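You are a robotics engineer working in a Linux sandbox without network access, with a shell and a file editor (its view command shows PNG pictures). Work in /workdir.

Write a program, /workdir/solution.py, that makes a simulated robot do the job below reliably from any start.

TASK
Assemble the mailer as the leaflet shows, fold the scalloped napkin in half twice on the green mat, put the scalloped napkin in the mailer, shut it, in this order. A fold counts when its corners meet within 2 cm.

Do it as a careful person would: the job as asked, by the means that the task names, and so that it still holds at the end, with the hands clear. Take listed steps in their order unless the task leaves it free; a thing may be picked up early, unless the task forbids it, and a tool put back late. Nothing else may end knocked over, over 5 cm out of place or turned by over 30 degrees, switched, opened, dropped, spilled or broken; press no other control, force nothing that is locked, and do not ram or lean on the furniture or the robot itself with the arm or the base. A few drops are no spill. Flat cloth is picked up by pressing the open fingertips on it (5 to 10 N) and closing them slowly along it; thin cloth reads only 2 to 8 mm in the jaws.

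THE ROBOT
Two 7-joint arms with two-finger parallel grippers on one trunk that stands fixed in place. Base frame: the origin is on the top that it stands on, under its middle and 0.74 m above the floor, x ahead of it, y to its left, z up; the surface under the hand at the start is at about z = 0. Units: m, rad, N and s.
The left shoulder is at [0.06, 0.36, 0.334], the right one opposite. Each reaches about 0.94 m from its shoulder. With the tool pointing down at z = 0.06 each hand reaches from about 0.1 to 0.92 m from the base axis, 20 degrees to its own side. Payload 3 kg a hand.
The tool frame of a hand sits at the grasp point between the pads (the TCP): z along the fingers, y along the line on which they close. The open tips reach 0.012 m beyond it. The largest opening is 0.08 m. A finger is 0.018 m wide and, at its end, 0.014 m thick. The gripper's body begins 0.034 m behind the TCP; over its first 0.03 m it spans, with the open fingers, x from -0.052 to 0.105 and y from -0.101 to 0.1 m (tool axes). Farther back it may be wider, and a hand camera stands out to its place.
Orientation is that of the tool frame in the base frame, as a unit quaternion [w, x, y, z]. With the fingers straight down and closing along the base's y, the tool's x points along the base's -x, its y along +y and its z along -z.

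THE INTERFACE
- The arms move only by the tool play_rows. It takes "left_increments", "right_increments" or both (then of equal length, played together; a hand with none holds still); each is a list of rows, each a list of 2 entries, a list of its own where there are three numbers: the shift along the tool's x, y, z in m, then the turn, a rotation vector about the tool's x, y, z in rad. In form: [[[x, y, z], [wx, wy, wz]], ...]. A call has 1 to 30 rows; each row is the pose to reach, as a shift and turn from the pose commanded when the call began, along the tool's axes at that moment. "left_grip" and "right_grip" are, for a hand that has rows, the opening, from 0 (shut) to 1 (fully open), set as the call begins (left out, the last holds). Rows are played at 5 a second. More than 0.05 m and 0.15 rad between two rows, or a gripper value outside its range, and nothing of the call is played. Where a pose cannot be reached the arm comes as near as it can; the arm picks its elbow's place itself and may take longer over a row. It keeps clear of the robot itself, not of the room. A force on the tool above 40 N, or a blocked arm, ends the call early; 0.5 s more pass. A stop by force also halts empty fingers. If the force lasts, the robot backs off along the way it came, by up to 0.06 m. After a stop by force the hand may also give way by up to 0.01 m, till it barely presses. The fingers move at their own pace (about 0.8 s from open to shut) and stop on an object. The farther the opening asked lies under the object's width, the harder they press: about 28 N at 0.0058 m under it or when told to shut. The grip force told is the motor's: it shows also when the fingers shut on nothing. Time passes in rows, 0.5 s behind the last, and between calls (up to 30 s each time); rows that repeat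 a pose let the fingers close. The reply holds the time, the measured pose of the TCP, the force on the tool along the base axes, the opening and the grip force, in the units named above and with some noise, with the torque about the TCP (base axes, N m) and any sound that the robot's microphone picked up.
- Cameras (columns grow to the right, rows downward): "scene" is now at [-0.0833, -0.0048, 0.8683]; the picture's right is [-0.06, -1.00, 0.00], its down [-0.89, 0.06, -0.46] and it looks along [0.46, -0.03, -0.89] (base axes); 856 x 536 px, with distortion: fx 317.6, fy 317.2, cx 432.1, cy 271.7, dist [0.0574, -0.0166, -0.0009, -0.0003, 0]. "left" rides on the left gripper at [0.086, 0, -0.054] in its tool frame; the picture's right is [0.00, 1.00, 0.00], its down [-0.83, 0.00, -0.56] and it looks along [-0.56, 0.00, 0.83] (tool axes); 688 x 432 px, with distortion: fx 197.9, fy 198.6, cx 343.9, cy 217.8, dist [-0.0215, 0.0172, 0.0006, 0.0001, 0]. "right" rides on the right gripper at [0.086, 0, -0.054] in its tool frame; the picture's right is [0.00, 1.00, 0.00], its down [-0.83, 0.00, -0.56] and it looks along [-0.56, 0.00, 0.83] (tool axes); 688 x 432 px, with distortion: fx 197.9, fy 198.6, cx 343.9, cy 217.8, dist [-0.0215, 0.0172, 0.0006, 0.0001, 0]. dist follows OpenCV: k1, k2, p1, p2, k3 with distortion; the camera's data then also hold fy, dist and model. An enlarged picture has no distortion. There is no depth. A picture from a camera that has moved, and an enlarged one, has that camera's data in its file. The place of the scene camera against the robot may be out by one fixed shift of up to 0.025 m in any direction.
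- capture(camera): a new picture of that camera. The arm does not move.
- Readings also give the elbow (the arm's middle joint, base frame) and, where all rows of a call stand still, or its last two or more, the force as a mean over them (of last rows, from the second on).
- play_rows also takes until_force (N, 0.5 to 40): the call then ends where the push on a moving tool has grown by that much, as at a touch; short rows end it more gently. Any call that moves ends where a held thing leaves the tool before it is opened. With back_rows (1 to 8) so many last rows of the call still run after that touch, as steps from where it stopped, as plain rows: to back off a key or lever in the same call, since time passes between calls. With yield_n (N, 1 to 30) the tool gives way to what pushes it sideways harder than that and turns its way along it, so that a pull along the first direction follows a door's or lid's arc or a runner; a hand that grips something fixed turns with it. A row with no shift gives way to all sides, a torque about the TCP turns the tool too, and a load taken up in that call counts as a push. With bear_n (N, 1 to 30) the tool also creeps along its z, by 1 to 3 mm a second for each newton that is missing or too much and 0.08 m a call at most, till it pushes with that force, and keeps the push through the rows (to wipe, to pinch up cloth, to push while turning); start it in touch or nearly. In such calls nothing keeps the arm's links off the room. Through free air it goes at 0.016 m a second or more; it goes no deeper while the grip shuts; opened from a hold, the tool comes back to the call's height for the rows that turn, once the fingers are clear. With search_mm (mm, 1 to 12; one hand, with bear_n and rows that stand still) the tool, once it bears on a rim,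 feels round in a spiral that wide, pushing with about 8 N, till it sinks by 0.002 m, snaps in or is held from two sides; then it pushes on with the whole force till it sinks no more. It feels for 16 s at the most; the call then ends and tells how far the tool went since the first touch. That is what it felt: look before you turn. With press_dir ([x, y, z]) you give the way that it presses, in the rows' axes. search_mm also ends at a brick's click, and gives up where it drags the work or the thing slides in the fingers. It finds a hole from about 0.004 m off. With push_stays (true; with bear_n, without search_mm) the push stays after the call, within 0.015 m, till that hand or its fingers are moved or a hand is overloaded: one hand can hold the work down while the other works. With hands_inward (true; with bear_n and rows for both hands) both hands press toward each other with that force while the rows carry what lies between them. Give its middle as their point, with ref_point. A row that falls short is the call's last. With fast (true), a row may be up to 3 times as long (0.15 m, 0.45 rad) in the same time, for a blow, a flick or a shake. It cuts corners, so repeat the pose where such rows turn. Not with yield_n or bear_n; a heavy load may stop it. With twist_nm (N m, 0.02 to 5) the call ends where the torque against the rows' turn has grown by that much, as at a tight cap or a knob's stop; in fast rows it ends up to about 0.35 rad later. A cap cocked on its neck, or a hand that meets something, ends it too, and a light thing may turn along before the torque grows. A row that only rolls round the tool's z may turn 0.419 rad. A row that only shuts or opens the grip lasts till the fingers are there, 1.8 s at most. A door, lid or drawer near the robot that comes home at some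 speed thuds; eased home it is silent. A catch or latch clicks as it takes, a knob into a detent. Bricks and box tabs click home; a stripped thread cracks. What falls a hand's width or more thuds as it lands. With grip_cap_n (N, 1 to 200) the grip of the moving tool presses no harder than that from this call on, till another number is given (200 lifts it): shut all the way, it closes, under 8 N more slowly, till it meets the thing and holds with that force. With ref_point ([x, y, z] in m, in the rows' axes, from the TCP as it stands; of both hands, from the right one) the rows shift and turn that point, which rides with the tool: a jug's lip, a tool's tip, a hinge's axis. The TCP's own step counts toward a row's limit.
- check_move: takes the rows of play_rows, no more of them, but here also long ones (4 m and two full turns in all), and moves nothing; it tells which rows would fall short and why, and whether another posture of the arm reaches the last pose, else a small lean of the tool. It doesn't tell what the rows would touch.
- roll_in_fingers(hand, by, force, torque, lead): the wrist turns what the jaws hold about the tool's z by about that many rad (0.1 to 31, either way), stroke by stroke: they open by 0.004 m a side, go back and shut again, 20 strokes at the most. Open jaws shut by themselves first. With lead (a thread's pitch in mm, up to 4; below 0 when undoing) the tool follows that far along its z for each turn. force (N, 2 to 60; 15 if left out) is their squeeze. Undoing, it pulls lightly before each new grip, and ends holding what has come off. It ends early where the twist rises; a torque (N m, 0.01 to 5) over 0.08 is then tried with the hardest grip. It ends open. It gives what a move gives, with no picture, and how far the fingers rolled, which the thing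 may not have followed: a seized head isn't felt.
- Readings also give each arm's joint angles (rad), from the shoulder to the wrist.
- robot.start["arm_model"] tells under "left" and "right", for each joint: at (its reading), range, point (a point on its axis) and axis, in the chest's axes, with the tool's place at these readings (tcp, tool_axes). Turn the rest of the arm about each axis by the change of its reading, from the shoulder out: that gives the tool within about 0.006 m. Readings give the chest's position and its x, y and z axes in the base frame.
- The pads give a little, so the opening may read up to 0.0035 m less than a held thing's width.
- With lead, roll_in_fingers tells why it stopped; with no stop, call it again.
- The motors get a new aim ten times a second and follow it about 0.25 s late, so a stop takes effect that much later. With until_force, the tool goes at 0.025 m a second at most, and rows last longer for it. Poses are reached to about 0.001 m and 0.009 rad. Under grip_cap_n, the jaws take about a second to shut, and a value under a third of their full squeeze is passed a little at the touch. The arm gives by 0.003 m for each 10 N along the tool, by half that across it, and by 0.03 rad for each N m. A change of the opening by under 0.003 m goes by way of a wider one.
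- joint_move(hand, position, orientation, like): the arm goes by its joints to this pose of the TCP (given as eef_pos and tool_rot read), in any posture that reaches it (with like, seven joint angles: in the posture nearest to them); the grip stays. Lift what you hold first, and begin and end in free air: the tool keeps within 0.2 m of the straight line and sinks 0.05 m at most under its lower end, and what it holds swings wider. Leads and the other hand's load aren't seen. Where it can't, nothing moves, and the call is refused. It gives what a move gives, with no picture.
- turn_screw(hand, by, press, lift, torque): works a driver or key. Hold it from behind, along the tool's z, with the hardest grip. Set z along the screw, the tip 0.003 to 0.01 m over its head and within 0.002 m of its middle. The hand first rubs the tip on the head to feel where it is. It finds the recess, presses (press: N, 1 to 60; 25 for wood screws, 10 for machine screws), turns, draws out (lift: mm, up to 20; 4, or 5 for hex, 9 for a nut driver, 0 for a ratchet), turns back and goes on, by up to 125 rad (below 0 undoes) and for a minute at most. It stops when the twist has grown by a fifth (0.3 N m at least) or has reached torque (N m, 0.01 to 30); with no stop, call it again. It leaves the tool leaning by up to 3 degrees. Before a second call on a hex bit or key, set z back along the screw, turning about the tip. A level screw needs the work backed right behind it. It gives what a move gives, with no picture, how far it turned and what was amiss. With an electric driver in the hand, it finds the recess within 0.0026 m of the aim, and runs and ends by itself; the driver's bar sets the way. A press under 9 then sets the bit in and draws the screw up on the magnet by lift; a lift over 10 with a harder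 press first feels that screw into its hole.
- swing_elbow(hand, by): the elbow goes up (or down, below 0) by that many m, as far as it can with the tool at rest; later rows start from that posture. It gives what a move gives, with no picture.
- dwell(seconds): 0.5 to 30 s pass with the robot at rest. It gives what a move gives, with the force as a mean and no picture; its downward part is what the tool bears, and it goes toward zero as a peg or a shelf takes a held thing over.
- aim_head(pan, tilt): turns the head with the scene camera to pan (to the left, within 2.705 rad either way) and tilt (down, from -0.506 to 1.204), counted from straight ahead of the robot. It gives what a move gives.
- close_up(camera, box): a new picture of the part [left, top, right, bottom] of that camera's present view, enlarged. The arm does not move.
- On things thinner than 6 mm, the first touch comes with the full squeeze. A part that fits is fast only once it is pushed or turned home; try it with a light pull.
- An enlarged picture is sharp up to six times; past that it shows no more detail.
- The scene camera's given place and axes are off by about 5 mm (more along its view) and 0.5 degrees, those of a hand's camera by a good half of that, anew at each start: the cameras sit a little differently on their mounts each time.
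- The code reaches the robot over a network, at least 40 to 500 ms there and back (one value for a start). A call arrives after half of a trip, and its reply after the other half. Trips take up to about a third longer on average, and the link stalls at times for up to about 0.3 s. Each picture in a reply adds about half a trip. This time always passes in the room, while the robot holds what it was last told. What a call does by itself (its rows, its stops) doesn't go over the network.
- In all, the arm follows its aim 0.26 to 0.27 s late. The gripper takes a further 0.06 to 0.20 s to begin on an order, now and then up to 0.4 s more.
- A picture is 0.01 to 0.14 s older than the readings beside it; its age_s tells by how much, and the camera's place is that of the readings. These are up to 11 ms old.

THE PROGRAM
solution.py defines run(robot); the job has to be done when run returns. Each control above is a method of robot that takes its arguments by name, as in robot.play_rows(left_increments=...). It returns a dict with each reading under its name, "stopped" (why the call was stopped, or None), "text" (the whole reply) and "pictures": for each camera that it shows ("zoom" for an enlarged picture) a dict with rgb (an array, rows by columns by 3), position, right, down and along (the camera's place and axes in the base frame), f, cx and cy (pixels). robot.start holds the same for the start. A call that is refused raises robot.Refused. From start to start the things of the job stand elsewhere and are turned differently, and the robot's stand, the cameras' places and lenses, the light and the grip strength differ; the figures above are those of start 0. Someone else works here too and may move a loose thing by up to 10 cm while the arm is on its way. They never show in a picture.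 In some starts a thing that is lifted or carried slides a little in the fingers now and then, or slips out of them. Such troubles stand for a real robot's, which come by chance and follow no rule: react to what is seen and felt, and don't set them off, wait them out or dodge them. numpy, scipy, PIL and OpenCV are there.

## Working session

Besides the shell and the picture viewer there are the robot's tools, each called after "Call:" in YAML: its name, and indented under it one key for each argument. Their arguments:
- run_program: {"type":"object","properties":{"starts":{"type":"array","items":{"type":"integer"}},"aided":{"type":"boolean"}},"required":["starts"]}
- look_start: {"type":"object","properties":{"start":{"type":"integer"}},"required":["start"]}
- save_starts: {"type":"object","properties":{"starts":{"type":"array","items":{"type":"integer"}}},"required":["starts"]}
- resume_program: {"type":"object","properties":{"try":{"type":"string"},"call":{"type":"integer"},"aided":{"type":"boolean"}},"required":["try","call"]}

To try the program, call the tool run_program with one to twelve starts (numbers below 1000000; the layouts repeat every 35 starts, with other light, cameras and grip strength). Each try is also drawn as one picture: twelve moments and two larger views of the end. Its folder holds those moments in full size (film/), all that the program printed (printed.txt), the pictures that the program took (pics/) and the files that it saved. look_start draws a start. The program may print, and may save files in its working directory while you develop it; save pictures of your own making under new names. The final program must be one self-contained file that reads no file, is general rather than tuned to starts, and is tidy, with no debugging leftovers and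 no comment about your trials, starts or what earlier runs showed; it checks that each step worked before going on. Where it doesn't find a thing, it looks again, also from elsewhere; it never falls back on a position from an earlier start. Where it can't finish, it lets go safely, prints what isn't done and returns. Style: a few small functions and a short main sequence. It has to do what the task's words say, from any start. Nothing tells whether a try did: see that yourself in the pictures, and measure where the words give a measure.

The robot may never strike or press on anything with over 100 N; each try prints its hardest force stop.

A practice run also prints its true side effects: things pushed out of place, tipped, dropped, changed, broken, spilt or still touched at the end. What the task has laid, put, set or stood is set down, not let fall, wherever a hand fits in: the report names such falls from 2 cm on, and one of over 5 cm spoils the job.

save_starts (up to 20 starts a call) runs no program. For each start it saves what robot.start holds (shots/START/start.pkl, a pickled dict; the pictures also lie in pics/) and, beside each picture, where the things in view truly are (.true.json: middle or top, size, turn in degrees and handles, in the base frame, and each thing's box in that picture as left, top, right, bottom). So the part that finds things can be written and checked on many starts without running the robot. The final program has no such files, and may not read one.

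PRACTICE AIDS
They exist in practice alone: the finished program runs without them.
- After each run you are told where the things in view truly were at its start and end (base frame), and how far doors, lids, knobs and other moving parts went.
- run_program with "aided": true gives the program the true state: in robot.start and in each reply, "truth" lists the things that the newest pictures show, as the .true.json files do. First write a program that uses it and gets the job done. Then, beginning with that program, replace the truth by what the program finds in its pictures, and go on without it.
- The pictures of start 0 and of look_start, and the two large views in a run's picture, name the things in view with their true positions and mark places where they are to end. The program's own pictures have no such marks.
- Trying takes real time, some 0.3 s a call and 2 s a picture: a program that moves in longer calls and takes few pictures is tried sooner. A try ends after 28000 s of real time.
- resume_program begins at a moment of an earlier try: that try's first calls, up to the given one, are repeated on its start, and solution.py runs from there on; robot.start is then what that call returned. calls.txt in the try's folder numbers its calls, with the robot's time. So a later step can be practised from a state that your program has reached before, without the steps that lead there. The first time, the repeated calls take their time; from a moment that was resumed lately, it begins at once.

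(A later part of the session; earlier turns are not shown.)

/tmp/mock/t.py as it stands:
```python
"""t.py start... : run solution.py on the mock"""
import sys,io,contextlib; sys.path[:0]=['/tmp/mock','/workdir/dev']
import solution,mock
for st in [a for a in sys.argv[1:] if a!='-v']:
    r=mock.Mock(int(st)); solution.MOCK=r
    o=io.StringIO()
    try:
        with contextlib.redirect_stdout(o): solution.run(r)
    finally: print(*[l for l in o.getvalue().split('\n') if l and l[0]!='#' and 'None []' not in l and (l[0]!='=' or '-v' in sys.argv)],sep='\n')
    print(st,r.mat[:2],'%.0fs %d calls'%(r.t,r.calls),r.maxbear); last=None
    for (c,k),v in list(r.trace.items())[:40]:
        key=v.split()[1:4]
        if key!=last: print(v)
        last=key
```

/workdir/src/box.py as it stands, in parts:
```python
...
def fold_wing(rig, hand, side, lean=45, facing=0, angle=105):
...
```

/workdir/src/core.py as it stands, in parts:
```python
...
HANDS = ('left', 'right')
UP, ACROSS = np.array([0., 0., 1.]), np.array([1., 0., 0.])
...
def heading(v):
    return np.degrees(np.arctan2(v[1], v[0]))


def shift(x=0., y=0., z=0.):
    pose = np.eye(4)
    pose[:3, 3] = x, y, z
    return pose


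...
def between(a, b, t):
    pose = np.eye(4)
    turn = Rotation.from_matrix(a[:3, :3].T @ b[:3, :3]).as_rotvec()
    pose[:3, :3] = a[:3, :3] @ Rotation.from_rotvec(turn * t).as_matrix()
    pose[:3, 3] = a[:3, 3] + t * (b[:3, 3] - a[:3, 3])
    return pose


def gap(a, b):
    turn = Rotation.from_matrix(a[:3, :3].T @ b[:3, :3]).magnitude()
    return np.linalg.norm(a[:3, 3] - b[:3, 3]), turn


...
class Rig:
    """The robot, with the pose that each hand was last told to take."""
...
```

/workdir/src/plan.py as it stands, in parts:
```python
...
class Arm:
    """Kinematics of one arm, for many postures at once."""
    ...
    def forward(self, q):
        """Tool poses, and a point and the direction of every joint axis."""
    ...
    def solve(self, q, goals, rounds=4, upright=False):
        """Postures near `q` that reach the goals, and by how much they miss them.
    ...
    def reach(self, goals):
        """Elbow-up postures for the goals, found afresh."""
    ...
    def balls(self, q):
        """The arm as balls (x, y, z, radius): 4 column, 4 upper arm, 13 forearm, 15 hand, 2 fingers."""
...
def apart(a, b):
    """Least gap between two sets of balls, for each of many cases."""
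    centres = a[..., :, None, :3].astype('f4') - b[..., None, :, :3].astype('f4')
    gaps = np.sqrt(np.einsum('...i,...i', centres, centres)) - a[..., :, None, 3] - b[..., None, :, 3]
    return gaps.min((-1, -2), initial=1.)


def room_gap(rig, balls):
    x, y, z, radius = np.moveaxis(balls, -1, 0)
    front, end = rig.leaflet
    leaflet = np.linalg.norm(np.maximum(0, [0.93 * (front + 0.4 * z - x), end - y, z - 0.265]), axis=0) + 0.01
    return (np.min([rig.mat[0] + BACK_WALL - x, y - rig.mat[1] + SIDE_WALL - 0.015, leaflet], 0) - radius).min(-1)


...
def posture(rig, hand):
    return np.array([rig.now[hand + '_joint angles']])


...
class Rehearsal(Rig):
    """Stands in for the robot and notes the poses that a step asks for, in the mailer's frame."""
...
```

```bash
cd /workdir; grep "^#52 " runs/073_start145/log.txt | cut -c1-400; sed -n '44,54p' runs/073_start145/calls.txt | cut -c1-330; echo; awk '/^#32[5-9] |^#33[0-9] |^#34[0-9] |^#35[0-9] |^#36[0-3] /' runs/073_start162/log.txt | sed 's/hardest press of base, trunk or arm so far/H/' | cut -c1-190; sed -n '333,338p' runs/073_start162/calls.txt | cut -c1-300; ls runs/073_start162/film runs/073_start162/pics | tr '\n' ' ' | cut -c1-1500
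```

```text
#52 73s hold_down:1  L[0,-2,1] w0.0 R[1,1,1] w79.7 the right forearm leant on something, up to 73 N | hardest press of base, trunk or arm so far: 73 N | stopped in row 1 (right hand): the arm was block
44 63.3 s close_up
45 63.6 s capture
46 63.9 s capture
47 67.2 s joint_move
48 68.1 s play_rows
49 68.3 s close_up
50 68.7 s capture
51 69.0 s capture
52 72.8 s play_rows
53 73.7 s play_rows
54 75.6 s play_rows

#325 657s close_side:36  M=(369,-131,2,311,0) ri=100 L[1,1,7] w2.6 R[0,0,1] w27.4 gap9
#326 658s close_side:42  L[2,-1,5] w2.6 gap25
#330 661s hold_front_wall:2  L[1,-1,6] w2.6 gap24
#331 663s fold_wing:5  L[1,1,6] w2.6 R[-1,0,-1] w50.5 
#332 667s fold_wing:5  L[2,-1,5] w2.6 
#333 668s fold_wing:5  L[1,0,6] w2.6 R[0,-1,0] w50.5 
#334 670s fold_wing:6  L[-1,-1,4] w2.6 
#335 672s fold_wing:7  L[2,-2,3] w2.6 R[-2,0,0] w2.8 
#336 675s fold_wing:8  M=(369,-130,2,311,0) L[1,1,1] w2.6 the right forearm leant on something, up to 67 N | H: 40 N | stopped in row 3 (right hand): the arm was block
#337 677s fold_wing:8  L[2,0,5] w2.6 the right forearm leant on something, up to 36 N | H: 40 N
#338 678s fold_wing:8  the right forearm leant on something, up to 49 N | H: 47 N | stopped in row 3 (right hand): the arm was block
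#339 680s back_off:3  L[-1,-1,0] w39.4 R[-1,-1,0] w39.8 the right forearm leant on something, up to 6 N | H: 47 N
#340 682s back_off:4  H: 47 N
#344 687s stand_clear:11  H: 47 N
#345 691s stand_clear:11  H: 47 N
#346 692s stand_clear:11  H: 47 N
#347 693s approach:11  H: 47 N
#351 697s take_front_wall:7  L[1,0,0] w29.7 H: 47 N
#352 698s take_front_wall:8  H: 47 N
#353 701s take_front_wall:14  M=(370,-129,2,311,0) L[0,0,0] w2.7 H: 47 N
#354 702s hold_front_wall:2  M=(370,-131,2,311,0) L[0,2,9] w2.7 H: 47 N
#355 704s fold_wing:5  L[-1,1,8] w2.7 R[-1,1,1] w49.6 H: 47 N
#356 708s fold_wing:5  L[0,0,11] w2.7 H: 47 N
#357 710s fold_wing:5  L[1,-2,9] w2.7 R[0,0,0] w49.6 H: 47 N
#358 711s fold_wing:6  M=(370,-132,2,311,0) L[-2,-1,8] w2.7 H: 47 N
#359 714s fold_wing:7  M=(371,-131,2,311,0) L[1,1,9] w2.7 R[-1,0,1] w2.4 H: 47 N
#360 717s fold_wing:8  the right forearm leant on something, up to 63 N | H: 47 N | stopped in row 3 (right hand): the arm was block
#361 718s fold_wing:8  L[-1,2,8] w2.7 R[1,-1,-1] w2.4 H: 47 N
#362 722s fold_wing:8  M=(370,-132,2,311,0) rw=105 L[-1,1,6] w2.7 R[4,-1,0] w2.4 H: 47 N
#363 726s fold_wing:9  L[-1,0,7] w2.7 R[3,0,0] w2.4 H: 47 N
333 668.4 s play_rows
334 669.9 s play_rows
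335 672.5 s play_rows
336 675.4 s play_rows
337 676.6 s play_rows
338 677.9 s play_rows
runs/073_start162/film: 00_0s.png 01_44s.png 02_89s.png 03_135s.png 04_189s.png 05_300s.png 06_416s.png 07_638s.png 08_751s.png 09_880s.png 10_1086s.png 11_1251s.png  runs/073_start162/pics: 000_left.json 000_left.png 000_right.json 000_right.png 000_scene.json 000_scene.png 005_right.json 005_right.png 006_zoom.json 006_zoom.png 007_left.json 007_left.png 008_right.json 008_right.png 012_zoom.json 012_zoom.png 013_left.json 013_left.png 014_right.json 014_right.png 022_zoom.json 022_zoom.png 023_left.json 023_left.png 024_right.json 024_right.png 028_zoom.json 028_zoom.png 029_left.json 029_left.png 030_right.json 030_right.png 034_zoom.json 034_zoom.png 035_left.json 035_left.png 036_right.json 036_right.png 055_zoom.json 055_zoom.png 056_left.json 056_left.png 057_right.json 057_right.png 061_zoom.json 061_zoom.png 063_left.json 063_left.png 064_right.json 064_right.png 085_zoom.json 085_zoom.png 086_left.json 086_left.png 087_right.json 087_right.png 096_zoom.json 096_zoom.png 097_left.json 097_left.png 098_right.json 098_right.png 109_zoom.json 109_zoom.png 110_left.json 110_left.png 111_right.json 111_right.png 126_zoom.json 126_zoom.png 127_left.json 127_left.png 128_right.json 128_right.png 140_zoom.json 140_zoom.png 141_left.json 141_left.png 142_right.json 142_right.png 152_zoom.json 152_zoom.png 153_left.json 153_left.png 154_right.json 154_right.png 164_zoom.json 164_zoom.png 165_left.json 165_left.png 166_right.json 166_right.png 181_zoom.json 181_zoom.png 182_le
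```

```bash
cd /workdir; cat > /tmp/coll.py <<'E'
import sys,glob,pickle,os
exec(''.join(open('/workdir/src/%s.py'%n).read() for n in('core','card','plan','box','napkin','see')))
np.set_printoptions(precision=3,suppress=True,linewidth=200)
def load(f):
    d=pickle.load(open(f,'rb')); now=d['shots'][-1][2]
    r=Rig.__new__(Rig); r.now=now; r.arms={h:Arm(d['arm'],h) for h in HANDS}; r.mat=d['mat']; l=d['T']['mailer leaflet']['centre']; r.leaflet=(l[0]-.097,l[1]-.215); r.box=d['truth'][0]; r.folds=d['guess'][1]; r.packed=False
    return d,r
d,r=load('runs/073_start145/look007.pkl')
for h in HANDS: print(h,r.now[h+'_joint angles'],r.now[h+'_elbow'],r.now[h+'_eef_pos'])
B={h:r.arms[h].balls(posture(r,h))[0] for h in HANDS}
print('arms',apart(B['left'][8:],B['right'][8:]),'room',room_gap(r,B['right'][8:]),'self',apart(B['right'][19:],B['right'][:5]), r.mat, r.box[:2,3],heading(r.box[:,0]))
a=r.arms['right']; q=posture(r,'right'); p0=a.forward(q)[0][0]
for z in np.linspace(p0[2,3],.03,4):
    q=a.solve(q,(shift(z=z-p0[2,3])@p0)[None],5)[0]; b=a.balls(q)[0]
    g=np.linalg.norm(b[8:21,None,:3]-B['left'][None,:,:3],axis=2)-b[8:21,None,3]-B['left'][None,:,3]
    print(round(z,3),q[0],'arms',g.min(),np.unravel_index(g.argmin(),g.shape),'room',room_gap(r,b[8:]),'minz',(b[8:21,2]-b[8:21,3]).min(),'miny',(b[8:21,1]-b[8:21,3]).min())
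for f in sorted(glob.glob('runs/073_start162/look*.pkl')):
    d,r=load(f)
    if 326<d['n']<352:
        print(f,d['n'])
        for h in HANDS: print(h,r.now[h+'_joint angles'],r.now[h+'_elbow'],r.now[h+'_eef_pos'])
        t=Rehearsal(r); fold_wing(t,'right',1,45); a=r.arms['right']; q={}
        for hand,pose,afresh,folds in t.moments:
            G=(r.box@pose)[None]; arm=r.arms[hand]; q[hand]=arm.solve(arm.reach(G) if afresh else q[hand],G,5)[0]
            if hand=='right':
                b=a.balls(q[hand])[0]; L=r.arms['left'].balls(q['left'])[0]
                print(G[0,:3,3],q[hand][0],'arms %.3f'%apart(b[8:21],L[8:]),'room %.3f'%room_gap(r,b[8:]),'elbow',a.forward(q[hand])[1][3,0],'wrist',a.forward(q[hand])[1][5,0])
        break
E
python /tmp/coll.py; grep "^#52 " runs/073_start145/printed.txt | head -2; python -c "
import json;print(open('runs/073_start145/calls.txt').read()[:300])"
```

```text
left [0.983, 0.471, -0.08, 2.206, 0.077, 0.469, -0.178] [0.1853, 0.1808, 0.5797] [0.4042, -0.0692, 0.0648]
right [0.791, -0.29, -0.728, 2.918, -0.22, 0.497, -3.402] [0.0745, -0.4236, 0.6541] [0.3836, -0.2996, 0.1399]
arms 0.08312768256664277 room 0.14426887469908828 self 0.10197679281234741 [0.371 0.131] [ 0.362 -0.264] -148.7201227534259
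0.14 [ 0.848 -0.305 -0.799  2.916 -0.273  0.503 -3.366] arms 0.13461837007801042 (np.int64(4), np.int64(12)) room 0.13627855531659555 minz 0.28329356700665553 miny -0.5477214446834036
0.104 [ 1.129 -0.148 -1.045  2.92  -0.122  0.342 -3.48 ] arms 0.11282218456828157 (np.int64(4), np.int64(12)) room 0.1689663146305404 minz 0.247461425537722 miny -0.5150336853694588
0.067 [ 2.251 -0.149 -2.186  2.901 -0.177  0.203 -3.449] arms 0.11099007824727163 (np.int64(4), np.int64(12)) room 0.17377364370170073 minz 0.21050020778576511 miny -0.5102263562982985
0.03 [ 2.595 -0.31  -2.646  2.834 -0.637  0.111 -3.118] arms 0.14503259315050157 (np.int64(4), np.int64(26)) room 0.15210679351941353 minz 0.17087977070372484 miny -0.5318932064805856
runs/073_start162/look027.pkl 327
left [1.393, 0.543, -0.237, 2.33, -0.613, 0.075, 0.934] [0.1189, 0.1374, 0.5642] [0.2554, -0.1356, 0.0277]
right [0.888, 0.051, -0.497, 2.854, 0.08, 0.243, -0.391] [0.1474, -0.3152, 0.6468] [0.3937, -0.2315, 0.0866]
[ 0.535 -0.179  0.222] [ 0.009  0.282  0.143  2.034  0.605  1.369 -2.404] arms 0.265 room 0.044 elbow [ 0.226 -0.347  0.615] wrist [ 0.56  -0.29   0.416]
[ 0.514 -0.156  0.19 ] [ 0.04   0.292  0.167  2.115  0.642  1.268 -2.422] arms 0.239 room 0.066 elbow [ 0.228 -0.339  0.613] wrist [ 0.539 -0.265  0.385]
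[ 0.505 -0.161  0.191] [ 0.034  0.149  0.167  2.335  0.903  1.029 -2.307] arms 0.217 room 0.073 elbow [ 0.187 -0.342  0.635] wrist [ 0.48  -0.276  0.382]
[ 0.495 -0.162  0.191] [ 0.066  0.021  0.201  2.518  1.228  0.765 -2.22 ] arms 0.172 room 0.079 elbow [ 0.146 -0.337  0.648] wrist [ 0.421 -0.261  0.379]
[ 0.485 -0.159  0.191] [ 0.138 -0.053  0.274  2.613  1.662  0.473 -2.198] arms 0.108 room 0.090 elbow [ 0.119 -0.329  0.654] wrist [ 0.377 -0.221  0.378]
[ 0.477 -0.153  0.191] [ 0.185 -0.03   0.357  2.544  2.35   0.171 -2.472] arms 0.080 room 0.103 elbow [ 0.121 -0.319  0.652] wrist [ 0.372 -0.171  0.389]
[ 0.485 -0.159  0.191] [ 0.144 -0.053  0.268  2.613  1.662  0.473 -2.198] arms 0.108 room 0.090 elbow [ 0.119 -0.329  0.654] wrist [ 0.377 -0.221  0.378]
[ 0.478 -0.19   0.224] [ 0.082 -0.179  0.195  2.662  1.363  0.652 -2.089] arms 0.153 room 0.074 elbow [ 0.082 -0.342  0.66 ] wrist [ 0.372 -0.269  0.405]
1 1.4 s play_rows
2 3.5 s joint_move
3 4.5 s play_rows
4 4.7 s capture
5 5.0 s close_up
6 5.3 s capture
7 5.7 s capture
8 10.0 s joint_move
9 10.9 s play_rows
10 11.1 s close_up
11 11.4 s capture
12 11.7 s capture
13 13.5 s play_rows
14 17.6 s joint_move
15 18.6 s play_rows
16 21.5 s joint_move
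17 2
```

```bash
cd /workdir; grep -h "leant\|blocked" runs/0[5-7]*/log.txt | sed 's/hardest press.*so far//' | cut -c1-140 | head -20; grep -l "leant" runs/*/log.txt; python - <<'E'
import pickle,numpy as np
d=pickle.load(open('/workdir/runs/073_start145/look007.pkl','rb')); print(d['arm']['arm_model']['right']['range'])
E
```

```text
#65 105s walk_edge_up:9  L[1,3,0] w79.7 R[3,2,23] w78.9 the left forearm leant on something, up to 24 N
#66 106s walk_edge_up:16  M=(388,-201,2,160,0) L[4,9,2] w79.6 R[0,-3,22] w79.9 the left forearm leant on something, up to 18 N
#86 127s walk_edge_up:16  M=(324,-112,2,171,0) L[-3,-1,2] w79.7 R[1,0,17] w79.0 the left forearm leant on something, up to 34 N | stopped in
#87 129s walk_edge_up:16  M=(324,-114,2,171,0) L[-2,-1,1] w79.7 R[1,1,5] w79.5 the right forearm leant on something, up to 22 N | stopped in
#88 130s back_off:3  L[0,0,0] w39.5 R[0,0,0] w40.4 the right forearm leant on something, up to 13 N
#89 133s back_off:4  the right forearm leant on something, up to 7 N
#143 234s crease_back_wall:4  B=136 L=14 T=-4 lb=-2 lw=-7 L[-4,3,17] w79.5 R[0,1,3] w50.0 the left forearm leant on something, up to 12 N
#145 243s crease_back_wall:6  B=129 L=5 lb=-1 lw=1 L[-4,2,16] w79.5 the left forearm leant on something, up to 5 N
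#39 58s walk_edge_up:17  M=(417,-344,2,168,0) R[-1,0,2] w80.0 el[-1.8,0.1,-5.5] | gap14 | the left forearm leant on something, up to 22 N | 
#40 60s walk_edge_up:17  M=(417,-342,2,168,0) R[-2,-6,20] w80.0 er[0.1,0.1,7.0] | el[-0.5,-0.1,-0.2] | gap19 | the left forearm leant on som
#41 62s walk_edge_up:17  M=(418,-344,2,168,0) el[-0.5,-1.9,-3.0] | gap10 | the left forearm leant on something, up to 29 N | stopped in row 
#42 64s back_off:3  M=(418,-342,2,168,0) L[0,0,0] w40.2 R[1,0,0] w39.9 er[0.7,1.1,-1.0] | el[0.6,-0.1,-0.4] | gap11 | the left forearm leant
#108 209s approach:11  er[84.4,-10.2,47.6] | the right forearm leant on something, up to 236 N | : 167 N | stopped (right hand): th
#38 51s fold_by_ridge:6  L[-1,0,1] w24.0 gap21 | stopped in row 8 (left hand): the arm was blocked (arm near the other arm); the commanded p
#60 81s walk_edge_up:17  M=(417,-349,2,168,0) R[0,0,2] w80.0 gap14 | the left forearm leant on something, up to 18 N | stopped in row 6 (lef
#61 82s walk_edge_up:17  M=(416,-349,2,168,0) R[-2,-4,17] w80.0 gap19 | the right forearm leant on something, up to 5 N
#61 105s walk_edge_up:17  M=(369,-378,2,163,0) R[1,0,2] w80.1 gap13 | the left forearm leant on something, up to 22 N | stopped in row 7 (le
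#62 106s walk_edge_up:17  M=(369,-377,2,163,0) gap12 | the left forearm leant on something, up to 16 N | stopped in row 3 (right hand): the 
#63 108s back_off:3  M=(369,-376,2,163,0) L[0,0,1] w39.5 R[0,0,0] w40.1 gap13 | the right forearm leant on something, up to 12 N
#64 109s back_off:4  gap13 | the right forearm leant on something, up to 15 N | stopped in row 3 (right hand): the arm was blocked; the comm
runs/062_start2/log.txt
runs/062_start22/log.txt
runs/062_start8/log.txt
runs/063_start0/log.txt
runs/063_start2/log.txt
runs/070_start70/log.txt
runs/070_start76/log.txt
runs/071_start20/log.txt
runs/073_start145/log.txt
runs/073_start162/log.txt
[[-2.86234, 2.86234], [-1.72788, 1.72788], [-2.86234, 2.86234], [0.10472, 3.03687], [-2.86234, 2.86234], [-0.57596, 3.12414], [-3.64774, 2.07694]]
```

```bash
cd /workdir; cp solution.py /tmp/sol_073.py; cat > solution.py <<'E'
def run(robot):
    s=robot.start
    print(s['text'][-900:])
E
```

```text
(no output)
```

Call:
resume_program:
  try: "073_start145"
  call: 52

```text
start 145: the program ran to its end; ended at 73 s after 0 calls; force stops 0; side effects: none; picture: runs/074_start145/film.png
truly, at the start (base frame, m): mailer middle [0.286, -0.244, 0.002], turned -179.0 degrees; scalloped napkin middle [0.366, 0.129, 0.003], its own corners [[0.238, 0.25, 0.004], [0.243, 0.006, 0.004], [0.49, 0.01, 0.004], [0.484, 0.255, 0.004]], 100% lying open; green mat top [0.37, 0.13, 0.003], turned -90.0 degrees; mailer inside top [0.286, -0.248, 0.003], turned -179.0 degrees; mailer leaflet middle [0.64, 0.131, 0.133], turned -88.0 degrees; mailer left back ear middle [0.422, -0.35, 0.002], turned to 0.0 degrees (shut 90.0, open 0.0); mailer left inner wall middle [0.463, -0.24, 0.002], turned to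 0.0 degrees (shut 90.0, open 0.0); mailer left wall top middle [0.436, -0.24, 0.002], turned to 0.0 degrees (shut 90.0, open 0.0); mailer left lid wing middle [0.396, -0.466, 0.002], turned to 0.0 degrees (shut 90.0, open 0.0); mailer left outer wall middle [0.409, -0.241, 0.002], turned to 0.0 degrees (shut 90.0, open 0.0); round seal middle [0.437, 0.425, 0.05], turned -90.0 degrees; seal block middle [0.465, 0.425, 0.025], turned -90.0 degrees; mailer left front ear middle [0.417, -0.132, 0.002], turned to -0.0 degrees (shut 90.0, open 0.0); mailer back wall middle [0.289, -0.355, 0.002], turned to -0.0 degrees (shut 90.0, open 0.0); mailer lid middle [0.291, -0.463, 0.002], turned to 0.0 degrees (shut 90.0, open 0.0)
truly, at the end (base frame, m): mailer middle [0.362, -0.264, 0.002], turned -149.0 degrees; scalloped napkin middle [0.366, 0.129, 0.003], its own corners [[0.238, 0.25, 0.004], [0.243, 0.006, 0.004], [0.49, 0.01, 0.004], [0.484, 0.255, 0.004]], 100% lying open; green mat top [0.37, 0.13, 0.003], turned -90.0 degrees; mailer inside top [0.364, -0.267, 0.003], turned -149.0 degrees; mailer left front ear middle [0.42, -0.101, 0.002], turned to 0.1 degrees (shut 90.0, open 0.0); mailer back wall middle [0.42, -0.359, 0.002], turned to 0.0 degrees (shut 90.0, open 0.0); mailer front wall middle [0.305, -0.17, 0.002], turned to 0.0 degrees (shut 90.0, open 0.0); mailer left wall top middle [0.49, -0.186, 0.002], turned to -0.0 degrees (shut 90.0, open 0.0); mailer left outer wall middle [0.467, -0.2, 0.002], turned to 0.0 degrees (shut 90.0, open 0.0); mailer left inner wall middle [0.513, -0.172, 0.002], turned to -0.0 degrees (shut 90.0, open 0.0); mailer right outer wall middle [0.258, -0.328, 0.002], turned to 0.2 degrees (shut 90.0, open 0.0); mailer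 right back ear middle [0.305, -0.427, 0.002], turned to 0.2 degrees (shut 90.0, open 0.0); mailer left back ear middle [0.533, -0.288, 0.002], turned to 0.1 degrees (shut 90.0, open 0.0); mailer right wall top middle [0.234, -0.342, 0.002], turned to 0.0 degrees (shut 90.0, open 0.0); mailer lid middle [0.476, -0.451, 0.002], turned to -0.0 degrees (shut 90.0, open 0.0); mailer right inner wall middle [0.211, -0.356, 0.002], turned to -0.0 degrees (shut 90.0, open 0.0)
truly, parts that move: mailer left back ear turns from 90 (shut) to 0 (open) degrees: 0 at the start, 0 to 0.6 on the way, 0.1 at the end; mailer left inner wall turns from 90 (shut) to 0 (open) degrees: 0 at the start, 0 to 0 on the way, -0 at the end; mailer left wall top turns from 90 (shut) to 0 (open) degrees: 0 at the start, 0 to 0 on the way, -0 at the end; mailer left lid wing turns from 90 (shut) to 0 (open) degrees: 0 at the start, 0 to 0 on the way, 0 at the end; mailer left outer wall turns from 90 (shut) to 0 (open) degrees: 0 at the start, 0 to 0 on the way, 0 at the end; mailer left front ear turns from 90 (shut) to 0 (open) degrees: -0 at the start, -0 to 0.4 on the way, 0.1 at the end; mailer back wall turns from 90 (shut) to 0 (open) degrees: -0 at the start, -0 to 0.2 on the way, 0 at the end; mailer lid turns from 90 (shut) to 0 (open) degrees: 0 at the start, -0.5 to 0 on the way, -0 at the end
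per_width: 0.0
left_gripper_force: 29.1
left_joint angles: [0.983, 0.471, -0.08, 2.206, 0.077, 0.469, -0.178]
left_elbow: [0.1865, 0.1808, 0.578]
right_eef_pos: [0.3822, -0.2996, 0.1386]
right_tool_rot: [-0.044, 0.962, 0.268, -0.012]
right_ft_force: [0.7, 0.7, 0.3]
right_torque: [-0.02, 0.01, 0.0]
right_gripper_width: 0.08
right_gripper_force: 0.0
right_joint angles: [1.307, -0.731, -1.408, 2.85, -1.004, 0.792, -2.857]
right_elbow: [0.088, -0.5756, 0.579]
right joints allow a turn about the tool's z of: [5.585, -0.873]
the right forearm leant on something, up to 73 N
chest position: [-0.0, -0.0001, 0.3341]
chest axes: [[1.0, 0.0, 0.0], [0.0, 1.0, 0.0], [0.0, 0.0, 1.0]]
head pan, tilt: [-0.061, 1.107]
hardest press of base, trunk or arm so far: 73 N
stops so far: 1
stopped in row 1 (right hand): the arm was blocked (forearm on something outside); the commanded pose is now the measured one
```

Call:
resume_program:
  try: "073_start162"
  call: 336

```text
start 162: the program ran to its end; ended at 676 s after 0 calls; force stops 0; side effects: post box front is still touched; post box right dust is still touched; picture: runs/075_start162/film.png
truly, at the start (base frame, m): mailer middle [0.241, -0.179, 0.002], turned -144.0 degrees; scalloped napkin middle [0.366, 0.279, 0.003], its own corners [[0.237, 0.401, 0.004], [0.243, 0.156, 0.004], [0.49, 0.161, 0.004], [0.484, 0.405, 0.004]], 100% lying open; green mat top [0.37, 0.28, 0.003], turned -90.0 degrees; mailer inside top [0.244, -0.182, 0.003], turned -144.0 degrees; mailer leaflet middle [0.637, 0.284, 0.133], turned -89.0 degrees; round seal middle [0.437, 0.575, 0.05], turned -90.0 degrees; seal block middle [0.465, 0.575, 0.025], turned -90.0 degrees; mailer left back ear middle [0.414, -0.188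, 0.002], turned to 0.0 degrees (shut 90.0, open 0.0); mailer left inner wall middle [0.384, -0.075, 0.002], turned to 0.0 degrees (shut 90.0, open 0.0); mailer left wall top middle [0.362, -0.091, 0.002], turned to 0.0 degrees (shut 90.0, open 0.0); mailer left outer wall middle [0.34, -0.107, 0.002], turned to 0.0 degrees (shut 90.0, open 0.0); mailer left lid wing middle [0.458, -0.299, 0.002], turned to 0.0 degrees (shut 90.0, open 0.0); mailer left front ear middle [0.285, -0.012, 0.002], turned to -0.0 degrees (shut 90.0, open 0.0); teal hemmed napkin middle [0.294, 0.586, 0.002], its own corners [[0.229, 0.643, 0.001], [0.228, 0.638, 0.002], [0.233, 0.639, 0.003], [0.234, 0.641, 0.003]], 27% lying open; mailer back wall middle [0.306, -0.268, 0.002], turned to -0.0 degrees (shut 90.0, open 0.0); purple hemmed napkin middle [0.454, 0.731, 0.002], its own corners [[0.391, 0.791, 0.001], [0.39, 0.785, 0.002], [0.395, 0.786, 0.003], [0.395, 0.788, 0.003]], 27% lying open
truly, at the end (base frame, m): mailer middle [0.369, -0.13, 0.002], turned -49.0 degrees; scalloped napkin middle [0.366, 0.279, 0.003], its own corners [[0.237, 0.401, 0.004], [0.243, 0.156, 0.004], [0.49, 0.161, 0.004], [0.484, 0.405, 0.004]], 100% lying open; green mat top [0.37, 0.28, 0.003], turned -90.0 degrees; mailer inside top [0.372, -0.127, 0.003], turned -49.0 degrees; mailer right lid wing middle [0.503, -0.151, 0.141], turned to 0.6 degrees (shut 90.0, open 0.0); mailer front wall middle [0.303, -0.188, 0.026], turned to 84.9 degrees (shut 90.0, open 0.0); mailer left inner wall middle [0.309, -0.061, 0.027], turned to 99.8 degrees (shut 90.0, open 0.0); mailer left outer wall middle [0.304, -0.056, 0.026], turned to 89.5 degrees (shut 90.0, open 0.0); mailer left wall top middle [0.306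, -0.058, 0.05], turned to 79.2 degrees (shut 90.0, open 0.0); mailer tuck flap middle [0.434, -0.072, 0.24], turned to 0.9 degrees (shut 90.0, open 0.0); mailer lid middle [0.434, -0.072, 0.135], turned to 1.4 degrees (shut 90.0, open 0.0); mailer right wall top middle [0.432, -0.201, 0.051], turned to 79.3 degrees (shut 90.0, open 0.0); mailer right inner wall middle [0.43, -0.199, 0.028], turned to 99.7 degrees (shut 90.0, open 0.0); mailer right outer wall middle [0.434, -0.204, 0.027], turned to 89.5 degrees (shut 90.0, open 0.0); mailer back wall middle [0.435, -0.073, 0.026], turned to 88.9 degrees (shut 90.0, open 0.0)
truly, parts that move: mailer left back ear turns from 90 (shut) to 0 (open) degrees: 0 at the start, -1.1 to 160.7 on the way, 89.7 at the end; mailer left inner wall turns from 90 (shut) to 0 (open) degrees: 0 at the start, 0 to 109.9 on the way, 99.8 at the end; mailer left wall top turns from 90 (shut) to 0 (open) degrees: 0 at the start, 0 to 98.6 on the way, 79.2 at the end; mailer left outer wall turns from 90 (shut) to 0 (open) degrees: 0 at the start, 0 to 93.9 on the way, 89.5 at the end; mailer left lid wing turns from 90 (shut) to 0 (open) degrees: 0 at the start, 0 to 0.1 on the way, 0.1 at the end; mailer left front ear turns from 90 (shut) to 0 (open) degrees: -0 at the start, -0.2 to 155.3 on the way, 89.7 at the end; mailer back wall turns from 90 (shut) to 0 (open) degrees: -0 at the start, -0 to 137.7 on the way, 88.9 at the end; mailer lid turns from 90 (shut) to 0 (open) degrees: 0 at the start, -0.8 to 15 on the way, 1.4 at the end
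3
left_gripper_force: 40.1
left_joint angles: [1.398, 0.545, -0.246, 2.33, -0.614, 0.072, 0.941]
left_elbow: [0.1185, 0.1373, 0.5633]
right_eef_pos: [0.5086, -0.1577, 0.1917]
right_tool_rot: [-0.162, 0.842, -0.386, -0.342]
right_ft_force: [0.4, -0.3, 0.9]
right_torque: [-0.1, -0.04, 0.0]
right_gripper_width: 0.0025
right_gripper_force: 40.0
right_joint angles: [-0.747, 0.438, 0.993, 2.187, 0.368, 1.094, -2.25]
right_elbow: [0.2334, -0.4264, 0.6019]
right joints allow a turn about the tool's z of: [4.538, -2.269]
the right forearm leant on something, up to 67 N
chest position: [-0.0001, 0.0003, 0.3341]
chest axes: [[1.0, 0.0, 0.0], [0.0, 1.0, 0.0001], [0.0, -0.0001, 1.0]]
head pan, tilt: [0.126, 1.08]
hardest press of base, trunk or arm so far: 40 N
stops so far: 1
stopped in row 3 (right hand): the arm was blocked (forearm on something outside); the commanded pose is now the measured one
```

```bash
cd /workdir; cp /tmp/sol_073.py solution.py; ls runs/*/joints.jsonl | wc -l; ls runs/*/joints.jsonl | sed 's/runs.//; s/_start/:/; s/.joints.jsonl//' | tr '\n' ' '; head -c 600 $(ls runs/*/joints.jsonl | tail -1); echo; python - <<'E'
import json,glob,collections
o=[]
for s in range(35):
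    T=json.load(open(glob.glob(f'/workdir/shots/{s}/**/*scene.true.json',recursive=True)[0]))
    T=T if isinstance(T,list) else T.get('things',T)
    m=[t for t in T if t['name']=='green mat'][0]['top']; o.append((round(m[1],2),s))
d=collections.defaultdict(list)
for y,s in o: d[y].append(s)
print(sorted(d.items()))
E
```

```text
90
033:12 034:12 035:12 036:12 037:12 038:12 038:22 038:4 039:12 041:12 042:12 043:12 044:12 045:12 046:12 047:12 048:12 049:12 050:12 051:12 052:0 052:12 052:21 052:25 053:0 053:12 053:21 053:22 053:25 053:4 054:0 054:1 054:20 054:21 054:25 055:0 055:1 055:20 055:21 055:25 056:0 056:20 056:21 057:0 057:1 057:20 057:21 057:25 058:0 058:1 058:12 058:14 058:2 058:20 058:21 058:25 058:3 058:4 058:5 058:9 059:0 059:1 059:12 059:14 059:2 059:20 059:21 059:25 059:3 059:4 059:5 059:9 060:0 060:1 060:14 060:2 060:20 060:3 060:4 060:9 061:0 061:1 061:12 061:2 061:27 061:3 061:34 061:4 061:8 061:9 {"clock": 1.8, "left_eef_pos": [0.6017, 0.0389, 0.2911], "left_tool_rot": [0.0, -0.001, 1.0, 0.0], "left_ft_force": [-0.2, 0.1, 0.3], "left_torque": [0.01, 0.05, 0.01], "left_gripper_width": 0.0799, "left_gripper_force": 0.1, "left_joint angles": [0.461, 0.281, 0.08, 1.803, -0.026, 1.058, 0.553], "left_elbow": [0.2067, 0.2793, 0.6143], "right_eef_pos": [0.4326, -0.3088, 0.1199], "right_tool_rot": [-0.001, -0.26, 0.965, 0.001], "right_ft_force": [1.3, 0.4, 0.0], "right_torque": [0.0, -0.01, 0.01], "right_gripper_width": 0.0801, "right_gripper_force": 0.0, "right_joint angles": [0.099, -0.04, 0.
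[(0.03, [1, 20, 24]), (0.08, [0, 6, 15, 19, 21, 25]), (0.13, [4, 5, 7, 9, 11, 13, 17, 26, 29, 34]), (0.18, [2, 3, 10, 12, 14, 16, 18, 23, 28, 30, 31, 32, 33]), (0.23, [8, 27]), (0.28, [22])]
```

```bash
cd /workdir; cat > /tmp/sw.py <<'E'
import sys,glob,pickle,json,re,collections
exec(''.join(open('/workdir/src/%s.py'%n).read() for n in('core','card','plan','box','napkin','see')))
np.set_printoptions(precision=2,suppress=True,linewidth=200)
d=pickle.load(open('runs/073_start145/look007.pkl','rb')); A={h:Arm(d['arm'],h) for h in HANDS}
def swivel(a,q):
    _,p,_=a.forward(np.array([q])); s,e,w=p[1,0],p[3,0],p[5,0]; n=(w-s)/np.linalg.norm(w-s); out=np.cross(UP,n)*a.side; out/=np.linalg.norm(out); up=np.cross(n,out)*a.side
    return np.degrees(np.arctan2((e-s)@out,(e-s)@up))
L=[json.loads(l) for l in open('runs/061_start1/joints.jsonl')]; print([k for k in L[0] if not k.startswith(('left','right'))])
rows=[]
for f in sorted(glob.glob('runs/05[89]*/joints.jsonl')+glob.glob('runs/06*/joints.jsonl')):
    L=[json.loads(l) for l in open(f)]
    names={}
    for l in open(f.replace('joints.jsonl','log.txt')):
        m=re.match(r'#(\d+) (\d+)s (\S+)',l)
        if m: names[int(m[2])]=m[3]
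    kinds={round(float(l.split()[1]),1):l.split()[-1] for l in open(f.replace('joints.jsonl','calls.txt'))}
    for a,b in zip(L,L[1:]):
        if kinds.get(round(b['clock'],1))!='play_rows': continue
        for h in HANDS:
            qa,qb=np.array(a[h+'_joint angles']),np.array(b[h+'_joint angles'])
            if abs(qa-qb).max()<.02: continue
            arm=A[h]; P=arm.forward(np.array([qa,qb]))[0]; q=qa[None]; mm=9; w=9
            n=int(max(gap(*P)[0]/.03,gap(*P)[1]/.1))+1
            for t in np.linspace(0,1,n+1)[1:]:
                q=arm.solve(q,between(P[0],P[1],t)[None],2)[0]; m=np.minimum(q-arm.low,arm.high-q)[0]; w=min(w,abs(q[0,5]))
                if m.min()<mm: mm,j=m.min(),m.argmin()+1
            rows.append((f[5:-13].replace('_start',':'),names.get(round(b['clock']),'?'),h[0],swivel(arm,qa),swivel(arm,q[0]),swivel(arm,qb),mm,j,w,qa,qb))
pickle.dump(rows,open('/tmp/rows.pkl','wb'))
dev=np.array([r[5]-r[4] for r in rows]); mm=np.array([r[6] for r in rows]); print(len(rows))
for lo,hi in((-1,.05),(.05,.1),(.1,.15),(.15,.2),(.2,.25),(.25,.3),(.3,.4),(.4,.5),(.5,.7),(.7,9)):
    k=(mm>=lo)&(mm<hi); print(lo,hi,k.sum(),'>8:',(abs(dev[k])>8).sum(),'>20:',(abs(dev[k])>20).sum())
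c=collections.Counter((r[1].split(':')[0],r[2],'out' if r[5]>r[4] else 'in') for r in rows if abs(r[5]-r[4])>15); print(c.most_common())
E
time python /tmp/sw.py
```

```text
['clock']Traceback (most recent call last):
  File "/tmp/sw.py", line 13, in <module>
    for l in open(f.replace('joints.jsonl','log.txt')):
             ~~~~^^^^^^^^^^^^^^^^^^^^^^^^^^^^^^^^^^^^^
FileNotFoundError: [Errno 2] No such file or directory: 'runs/058_start0/log.txt'

real	0m0.578s
user	0m0.557s
sys	0m0.066s
```

```bash
cd /workdir; sed -i "s|for l in open(f.replace('joints.jsonl','log.txt')):|for l in open((glob.glob(f.replace('joints.jsonl','log.txt'))+[f.replace('joints.jsonl','printed.txt')])[0]):|" /tmp/sw.py; time python /tmp/sw.py
```

```text
['clock']
1078
-1 0.05 13 >8: 5 >20: 5
0.05 0.1 17 >8: 0 >20: 0
0.1 0.15 36 >8: 0 >20: 0
0.15 0.2 74 >8: 2 >20: 0
0.2 0.25 81 >8: 0 >20: 0
0.25 0.3 79 >8: 0 >20: 0
0.3 0.4 105 >8: 0 >20: 0
0.4 0.5 127 >8: 0 >20: 0
0.5 0.7 282 >8: 0 >20: 0
0.7 9 264 >8: 0 >20: 0
[(('?', 'l', 'out'), 3), (('?', 'r', 'in'), 1), (('?', 'l', 'in'), 1)]
real	0m3.588s
user	0m3.521s
sys	0m0.044s
```

```bash
cd /workdir; python - <<'E'
import pickle,numpy as np
np.set_printoptions(precision=2,suppress=True,linewidth=200)
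R=pickle.load(open('/tmp/rows.pkl','rb'))
for r in sorted(R,key=lambda r:-abs(r[10]-r[9])[:6].max())[:14]: print(r[0],r[2],'sw %.0f model %.0f real %.0f margin %.2f j%d'%r[3:8],r[9],r[10])
print()
for r in R:
    if abs(r[5]-r[4])>8: print(r[0],r[2],'sw %.0f model %.0f real %.0f margin %.2f j%d'%r[3:8],r[9],r[10])
E
cat dev/t.py | head -60; ls dev
```

```text
059:20 r sw 16 model -2 real -44 margin 0.02 j4 [ 1.23 -0.88 -0.27  2.83 -0.22  1.18  1.13] [-0.52 -0.78  1.94  2.85  1.63  0.72 -0.12]
058:4 l sw 1 model -67 real 26 margin 0.02 j4 [ 0.39  0.04  0.4   2.95  1.8   0.17 -2.56] [-1.44  0.52  2.1   2.72  2.68 -0.57 -3.65]
059:4 l sw 1 model -44 real 28 margin 0.02 j4 [ 0.36  0.07  0.38  2.92  1.7   0.17 -2.51] [-1.34  0.52  1.96  2.67  2.63 -0.58 -3.65]
060:4 l sw 1 model -43 real -77 margin 0.02 j4 [ 0.36  0.04  0.38  2.93  1.62  0.17 -2.42] [-0.66 -1.47  0.79  2.82  1.03  1.8  -1.94]
058:20 r sw 0 model 31 real 38 margin 0.29 j6 [ 1.03  0.65  0.01  2.05 -0.    0.45  1.02] [-0.4   0.76  0.93  2.73  0.3  -0.29  0.01]
058:9 l sw -42 model -73 real 26 margin 0.02 j4 [-0.69 -0.7   1.7   3.02  1.87  0.84 -2.28] [-1.46  0.52  2.11  2.72  2.68 -0.57 -3.64]
058:20 r sw 38 model -2 real -3 margin 0.30 j4 [-0.4   0.76  0.94  2.73  0.3  -0.29  0.02] [ 0.96  0.26 -0.18  2.69  0.24  0.2   0.53]
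059:4 l sw -1 model 6 real 5 margin 0.18 j4 [ 0.15 -0.11  0.22  2.77  0.63  0.46 -1.74] [ 0.37  0.29  0.27  2.75  1.97  0.14 -2.88]
059:4 l sw 4 model -1 real -1 margin 0.18 j4 [ 0.39  0.29  0.25  2.75  1.96  0.15 -2.88] [ 0.15 -0.11  0.22  2.77  0.63  0.46 -1.74]
060:4 l sw -1 model 6 real 5 margin 0.18 j4 [ 0.15 -0.11  0.22  2.77  0.64  0.46 -1.75] [ 0.37  0.28  0.28  2.77  1.94  0.14 -2.85]
058:4 l sw -1 model 6 real 5 margin 0.18 j4 [ 0.14 -0.11  0.23  2.77  0.63  0.47 -1.75] [ 0.36  0.29  0.29  2.76  1.93  0.14 -2.85]
058:4 l sw 5 model -1 real -1 margin 0.18 j4 [ 0.38  0.29  0.27  2.76  1.92  0.14 -2.84] [ 0.14 -0.11  0.23  2.77  0.63  0.47 -1.75]
060:4 l sw 4 model -1 real -1 margin 0.18 j4 [ 0.38  0.26  0.27  2.78  1.91  0.15 -2.81] [ 0.15 -0.11  0.22  2.77  0.64  0.46 -1.75]
061:27 r sw 1 model 13 real 13 margin 0.63 j6 [ 1.09  1.21  0.02  0.95 -0.02  0.98  1.09] [0.62 0.69 0.33 2.14 0.19 0.06 0.64]

058:4 l sw 1 model -67 real 26 margin 0.02 j4 [ 0.39  0.04  0.4   2.95  1.8   0.17 -2.56] [-1.44  0.52  2.1   2.72  2.68 -0.57 -3.65]
058:9 l sw -42 model -73 real 26 margin 0.02 j4 [-0.69 -0.7   1.7   3.02  1.87  0.84 -2.28] [-1.46  0.52  2.11  2.72  2.68 -0.57 -3.64]
059:20 r sw 16 model -2 real -44 margin 0.02 j4 [ 1.23 -0.88 -0.27  2.83 -0.22  1.18  1.13] [-0.52 -0.78  1.94  2.85  1.63  0.72 -0.12]
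059:4 l sw 1 model -44 real 28 margin 0.02 j4 [ 0.36  0.07  0.38  2.92  1.7   0.17 -2.51] [-1.34  0.52  1.96  2.67  2.63 -0.58 -3.65]
059:4 r sw -0 model 13 real 4 margin 0.17 j4 [ 1.02  0.29 -0.01  2.89 -0.03 -0.05  1.02] [0.65 0.29 0.26 2.72 0.5  0.41 0.41]
059:9 r sw -1 model 21 real 12 margin 0.16 j4 [ 1.1   0.3  -0.04  2.88 -0.2  -0.03  1.25] [0.31 0.33 0.64 2.79 0.77 0.21 0.16]
060:4 l sw 1 model -43 real -77 margin 0.02 j4 [ 0.36  0.04  0.38  2.93  1.62  0.17 -2.42] [-0.66 -1.47  0.79  2.82  1.03  1.8  -1.94]
"""t.py start... : run solution.py on the mock"""
import sys,io,contextlib; sys.path[:0]=['/workdir','/workdir/dev']
import solution,mock
for st in [a for a in sys.argv[1:] if a!='-v']:
    r=mock.Mock(int(st)); solution.MOCK=r
    o=io.StringIO()
    try:
        with contextlib.redirect_stdout(o): solution.run(r)
    finally: print(*[l for l in o.getvalue().split('\n') if l and l[0]!='#' and 'None []' not in l and (l[0]!='=' or '-v' in sys.argv)],sep='\n')
    print(st,r.mat[:2],'%.0fs %d calls'%(r.t,r.calls),r.maxbear); last=None
    for (c,k),v in list(r.trace.items())[:40]:
        key=v.split()[1:4]
        if key!=last: print(v)
        last=key
aid.py
aid_old.py
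box_ok_051.py
c1.py
c2.py
c3.py
c4.py
e1.py
e2.py
e3.py
e4.py
e5.py
e6.py
e7.py
e8.py
ed.py
explore.py
f.sh
f1.py
f2.py
f3.py
f4.py
f5.py
f6.py
f7.py
f8.py
g1.py
gait_ok.py
geo.py
lib.py
m.py
mk.sh
mock.py
n1.py
n10.py
n11.py
n12.py
n13.py
n14.py
n15.py
n16.py
n17.py
n2.py
n3.py
n4.py
n5.py
n6.py
n7.py
n8.py
n9.py
napkin_old.py
nc.py
ne.py
nv.py
nw.py
p.sh
place.py
t.py
ta.sh
ve.py
ve2.py
vl.py
```

```bash
cd /workdir; python dev/nv.py 073 "[1,2,4]" 3 0.135 140 141 150
```

```text
(no output)
```

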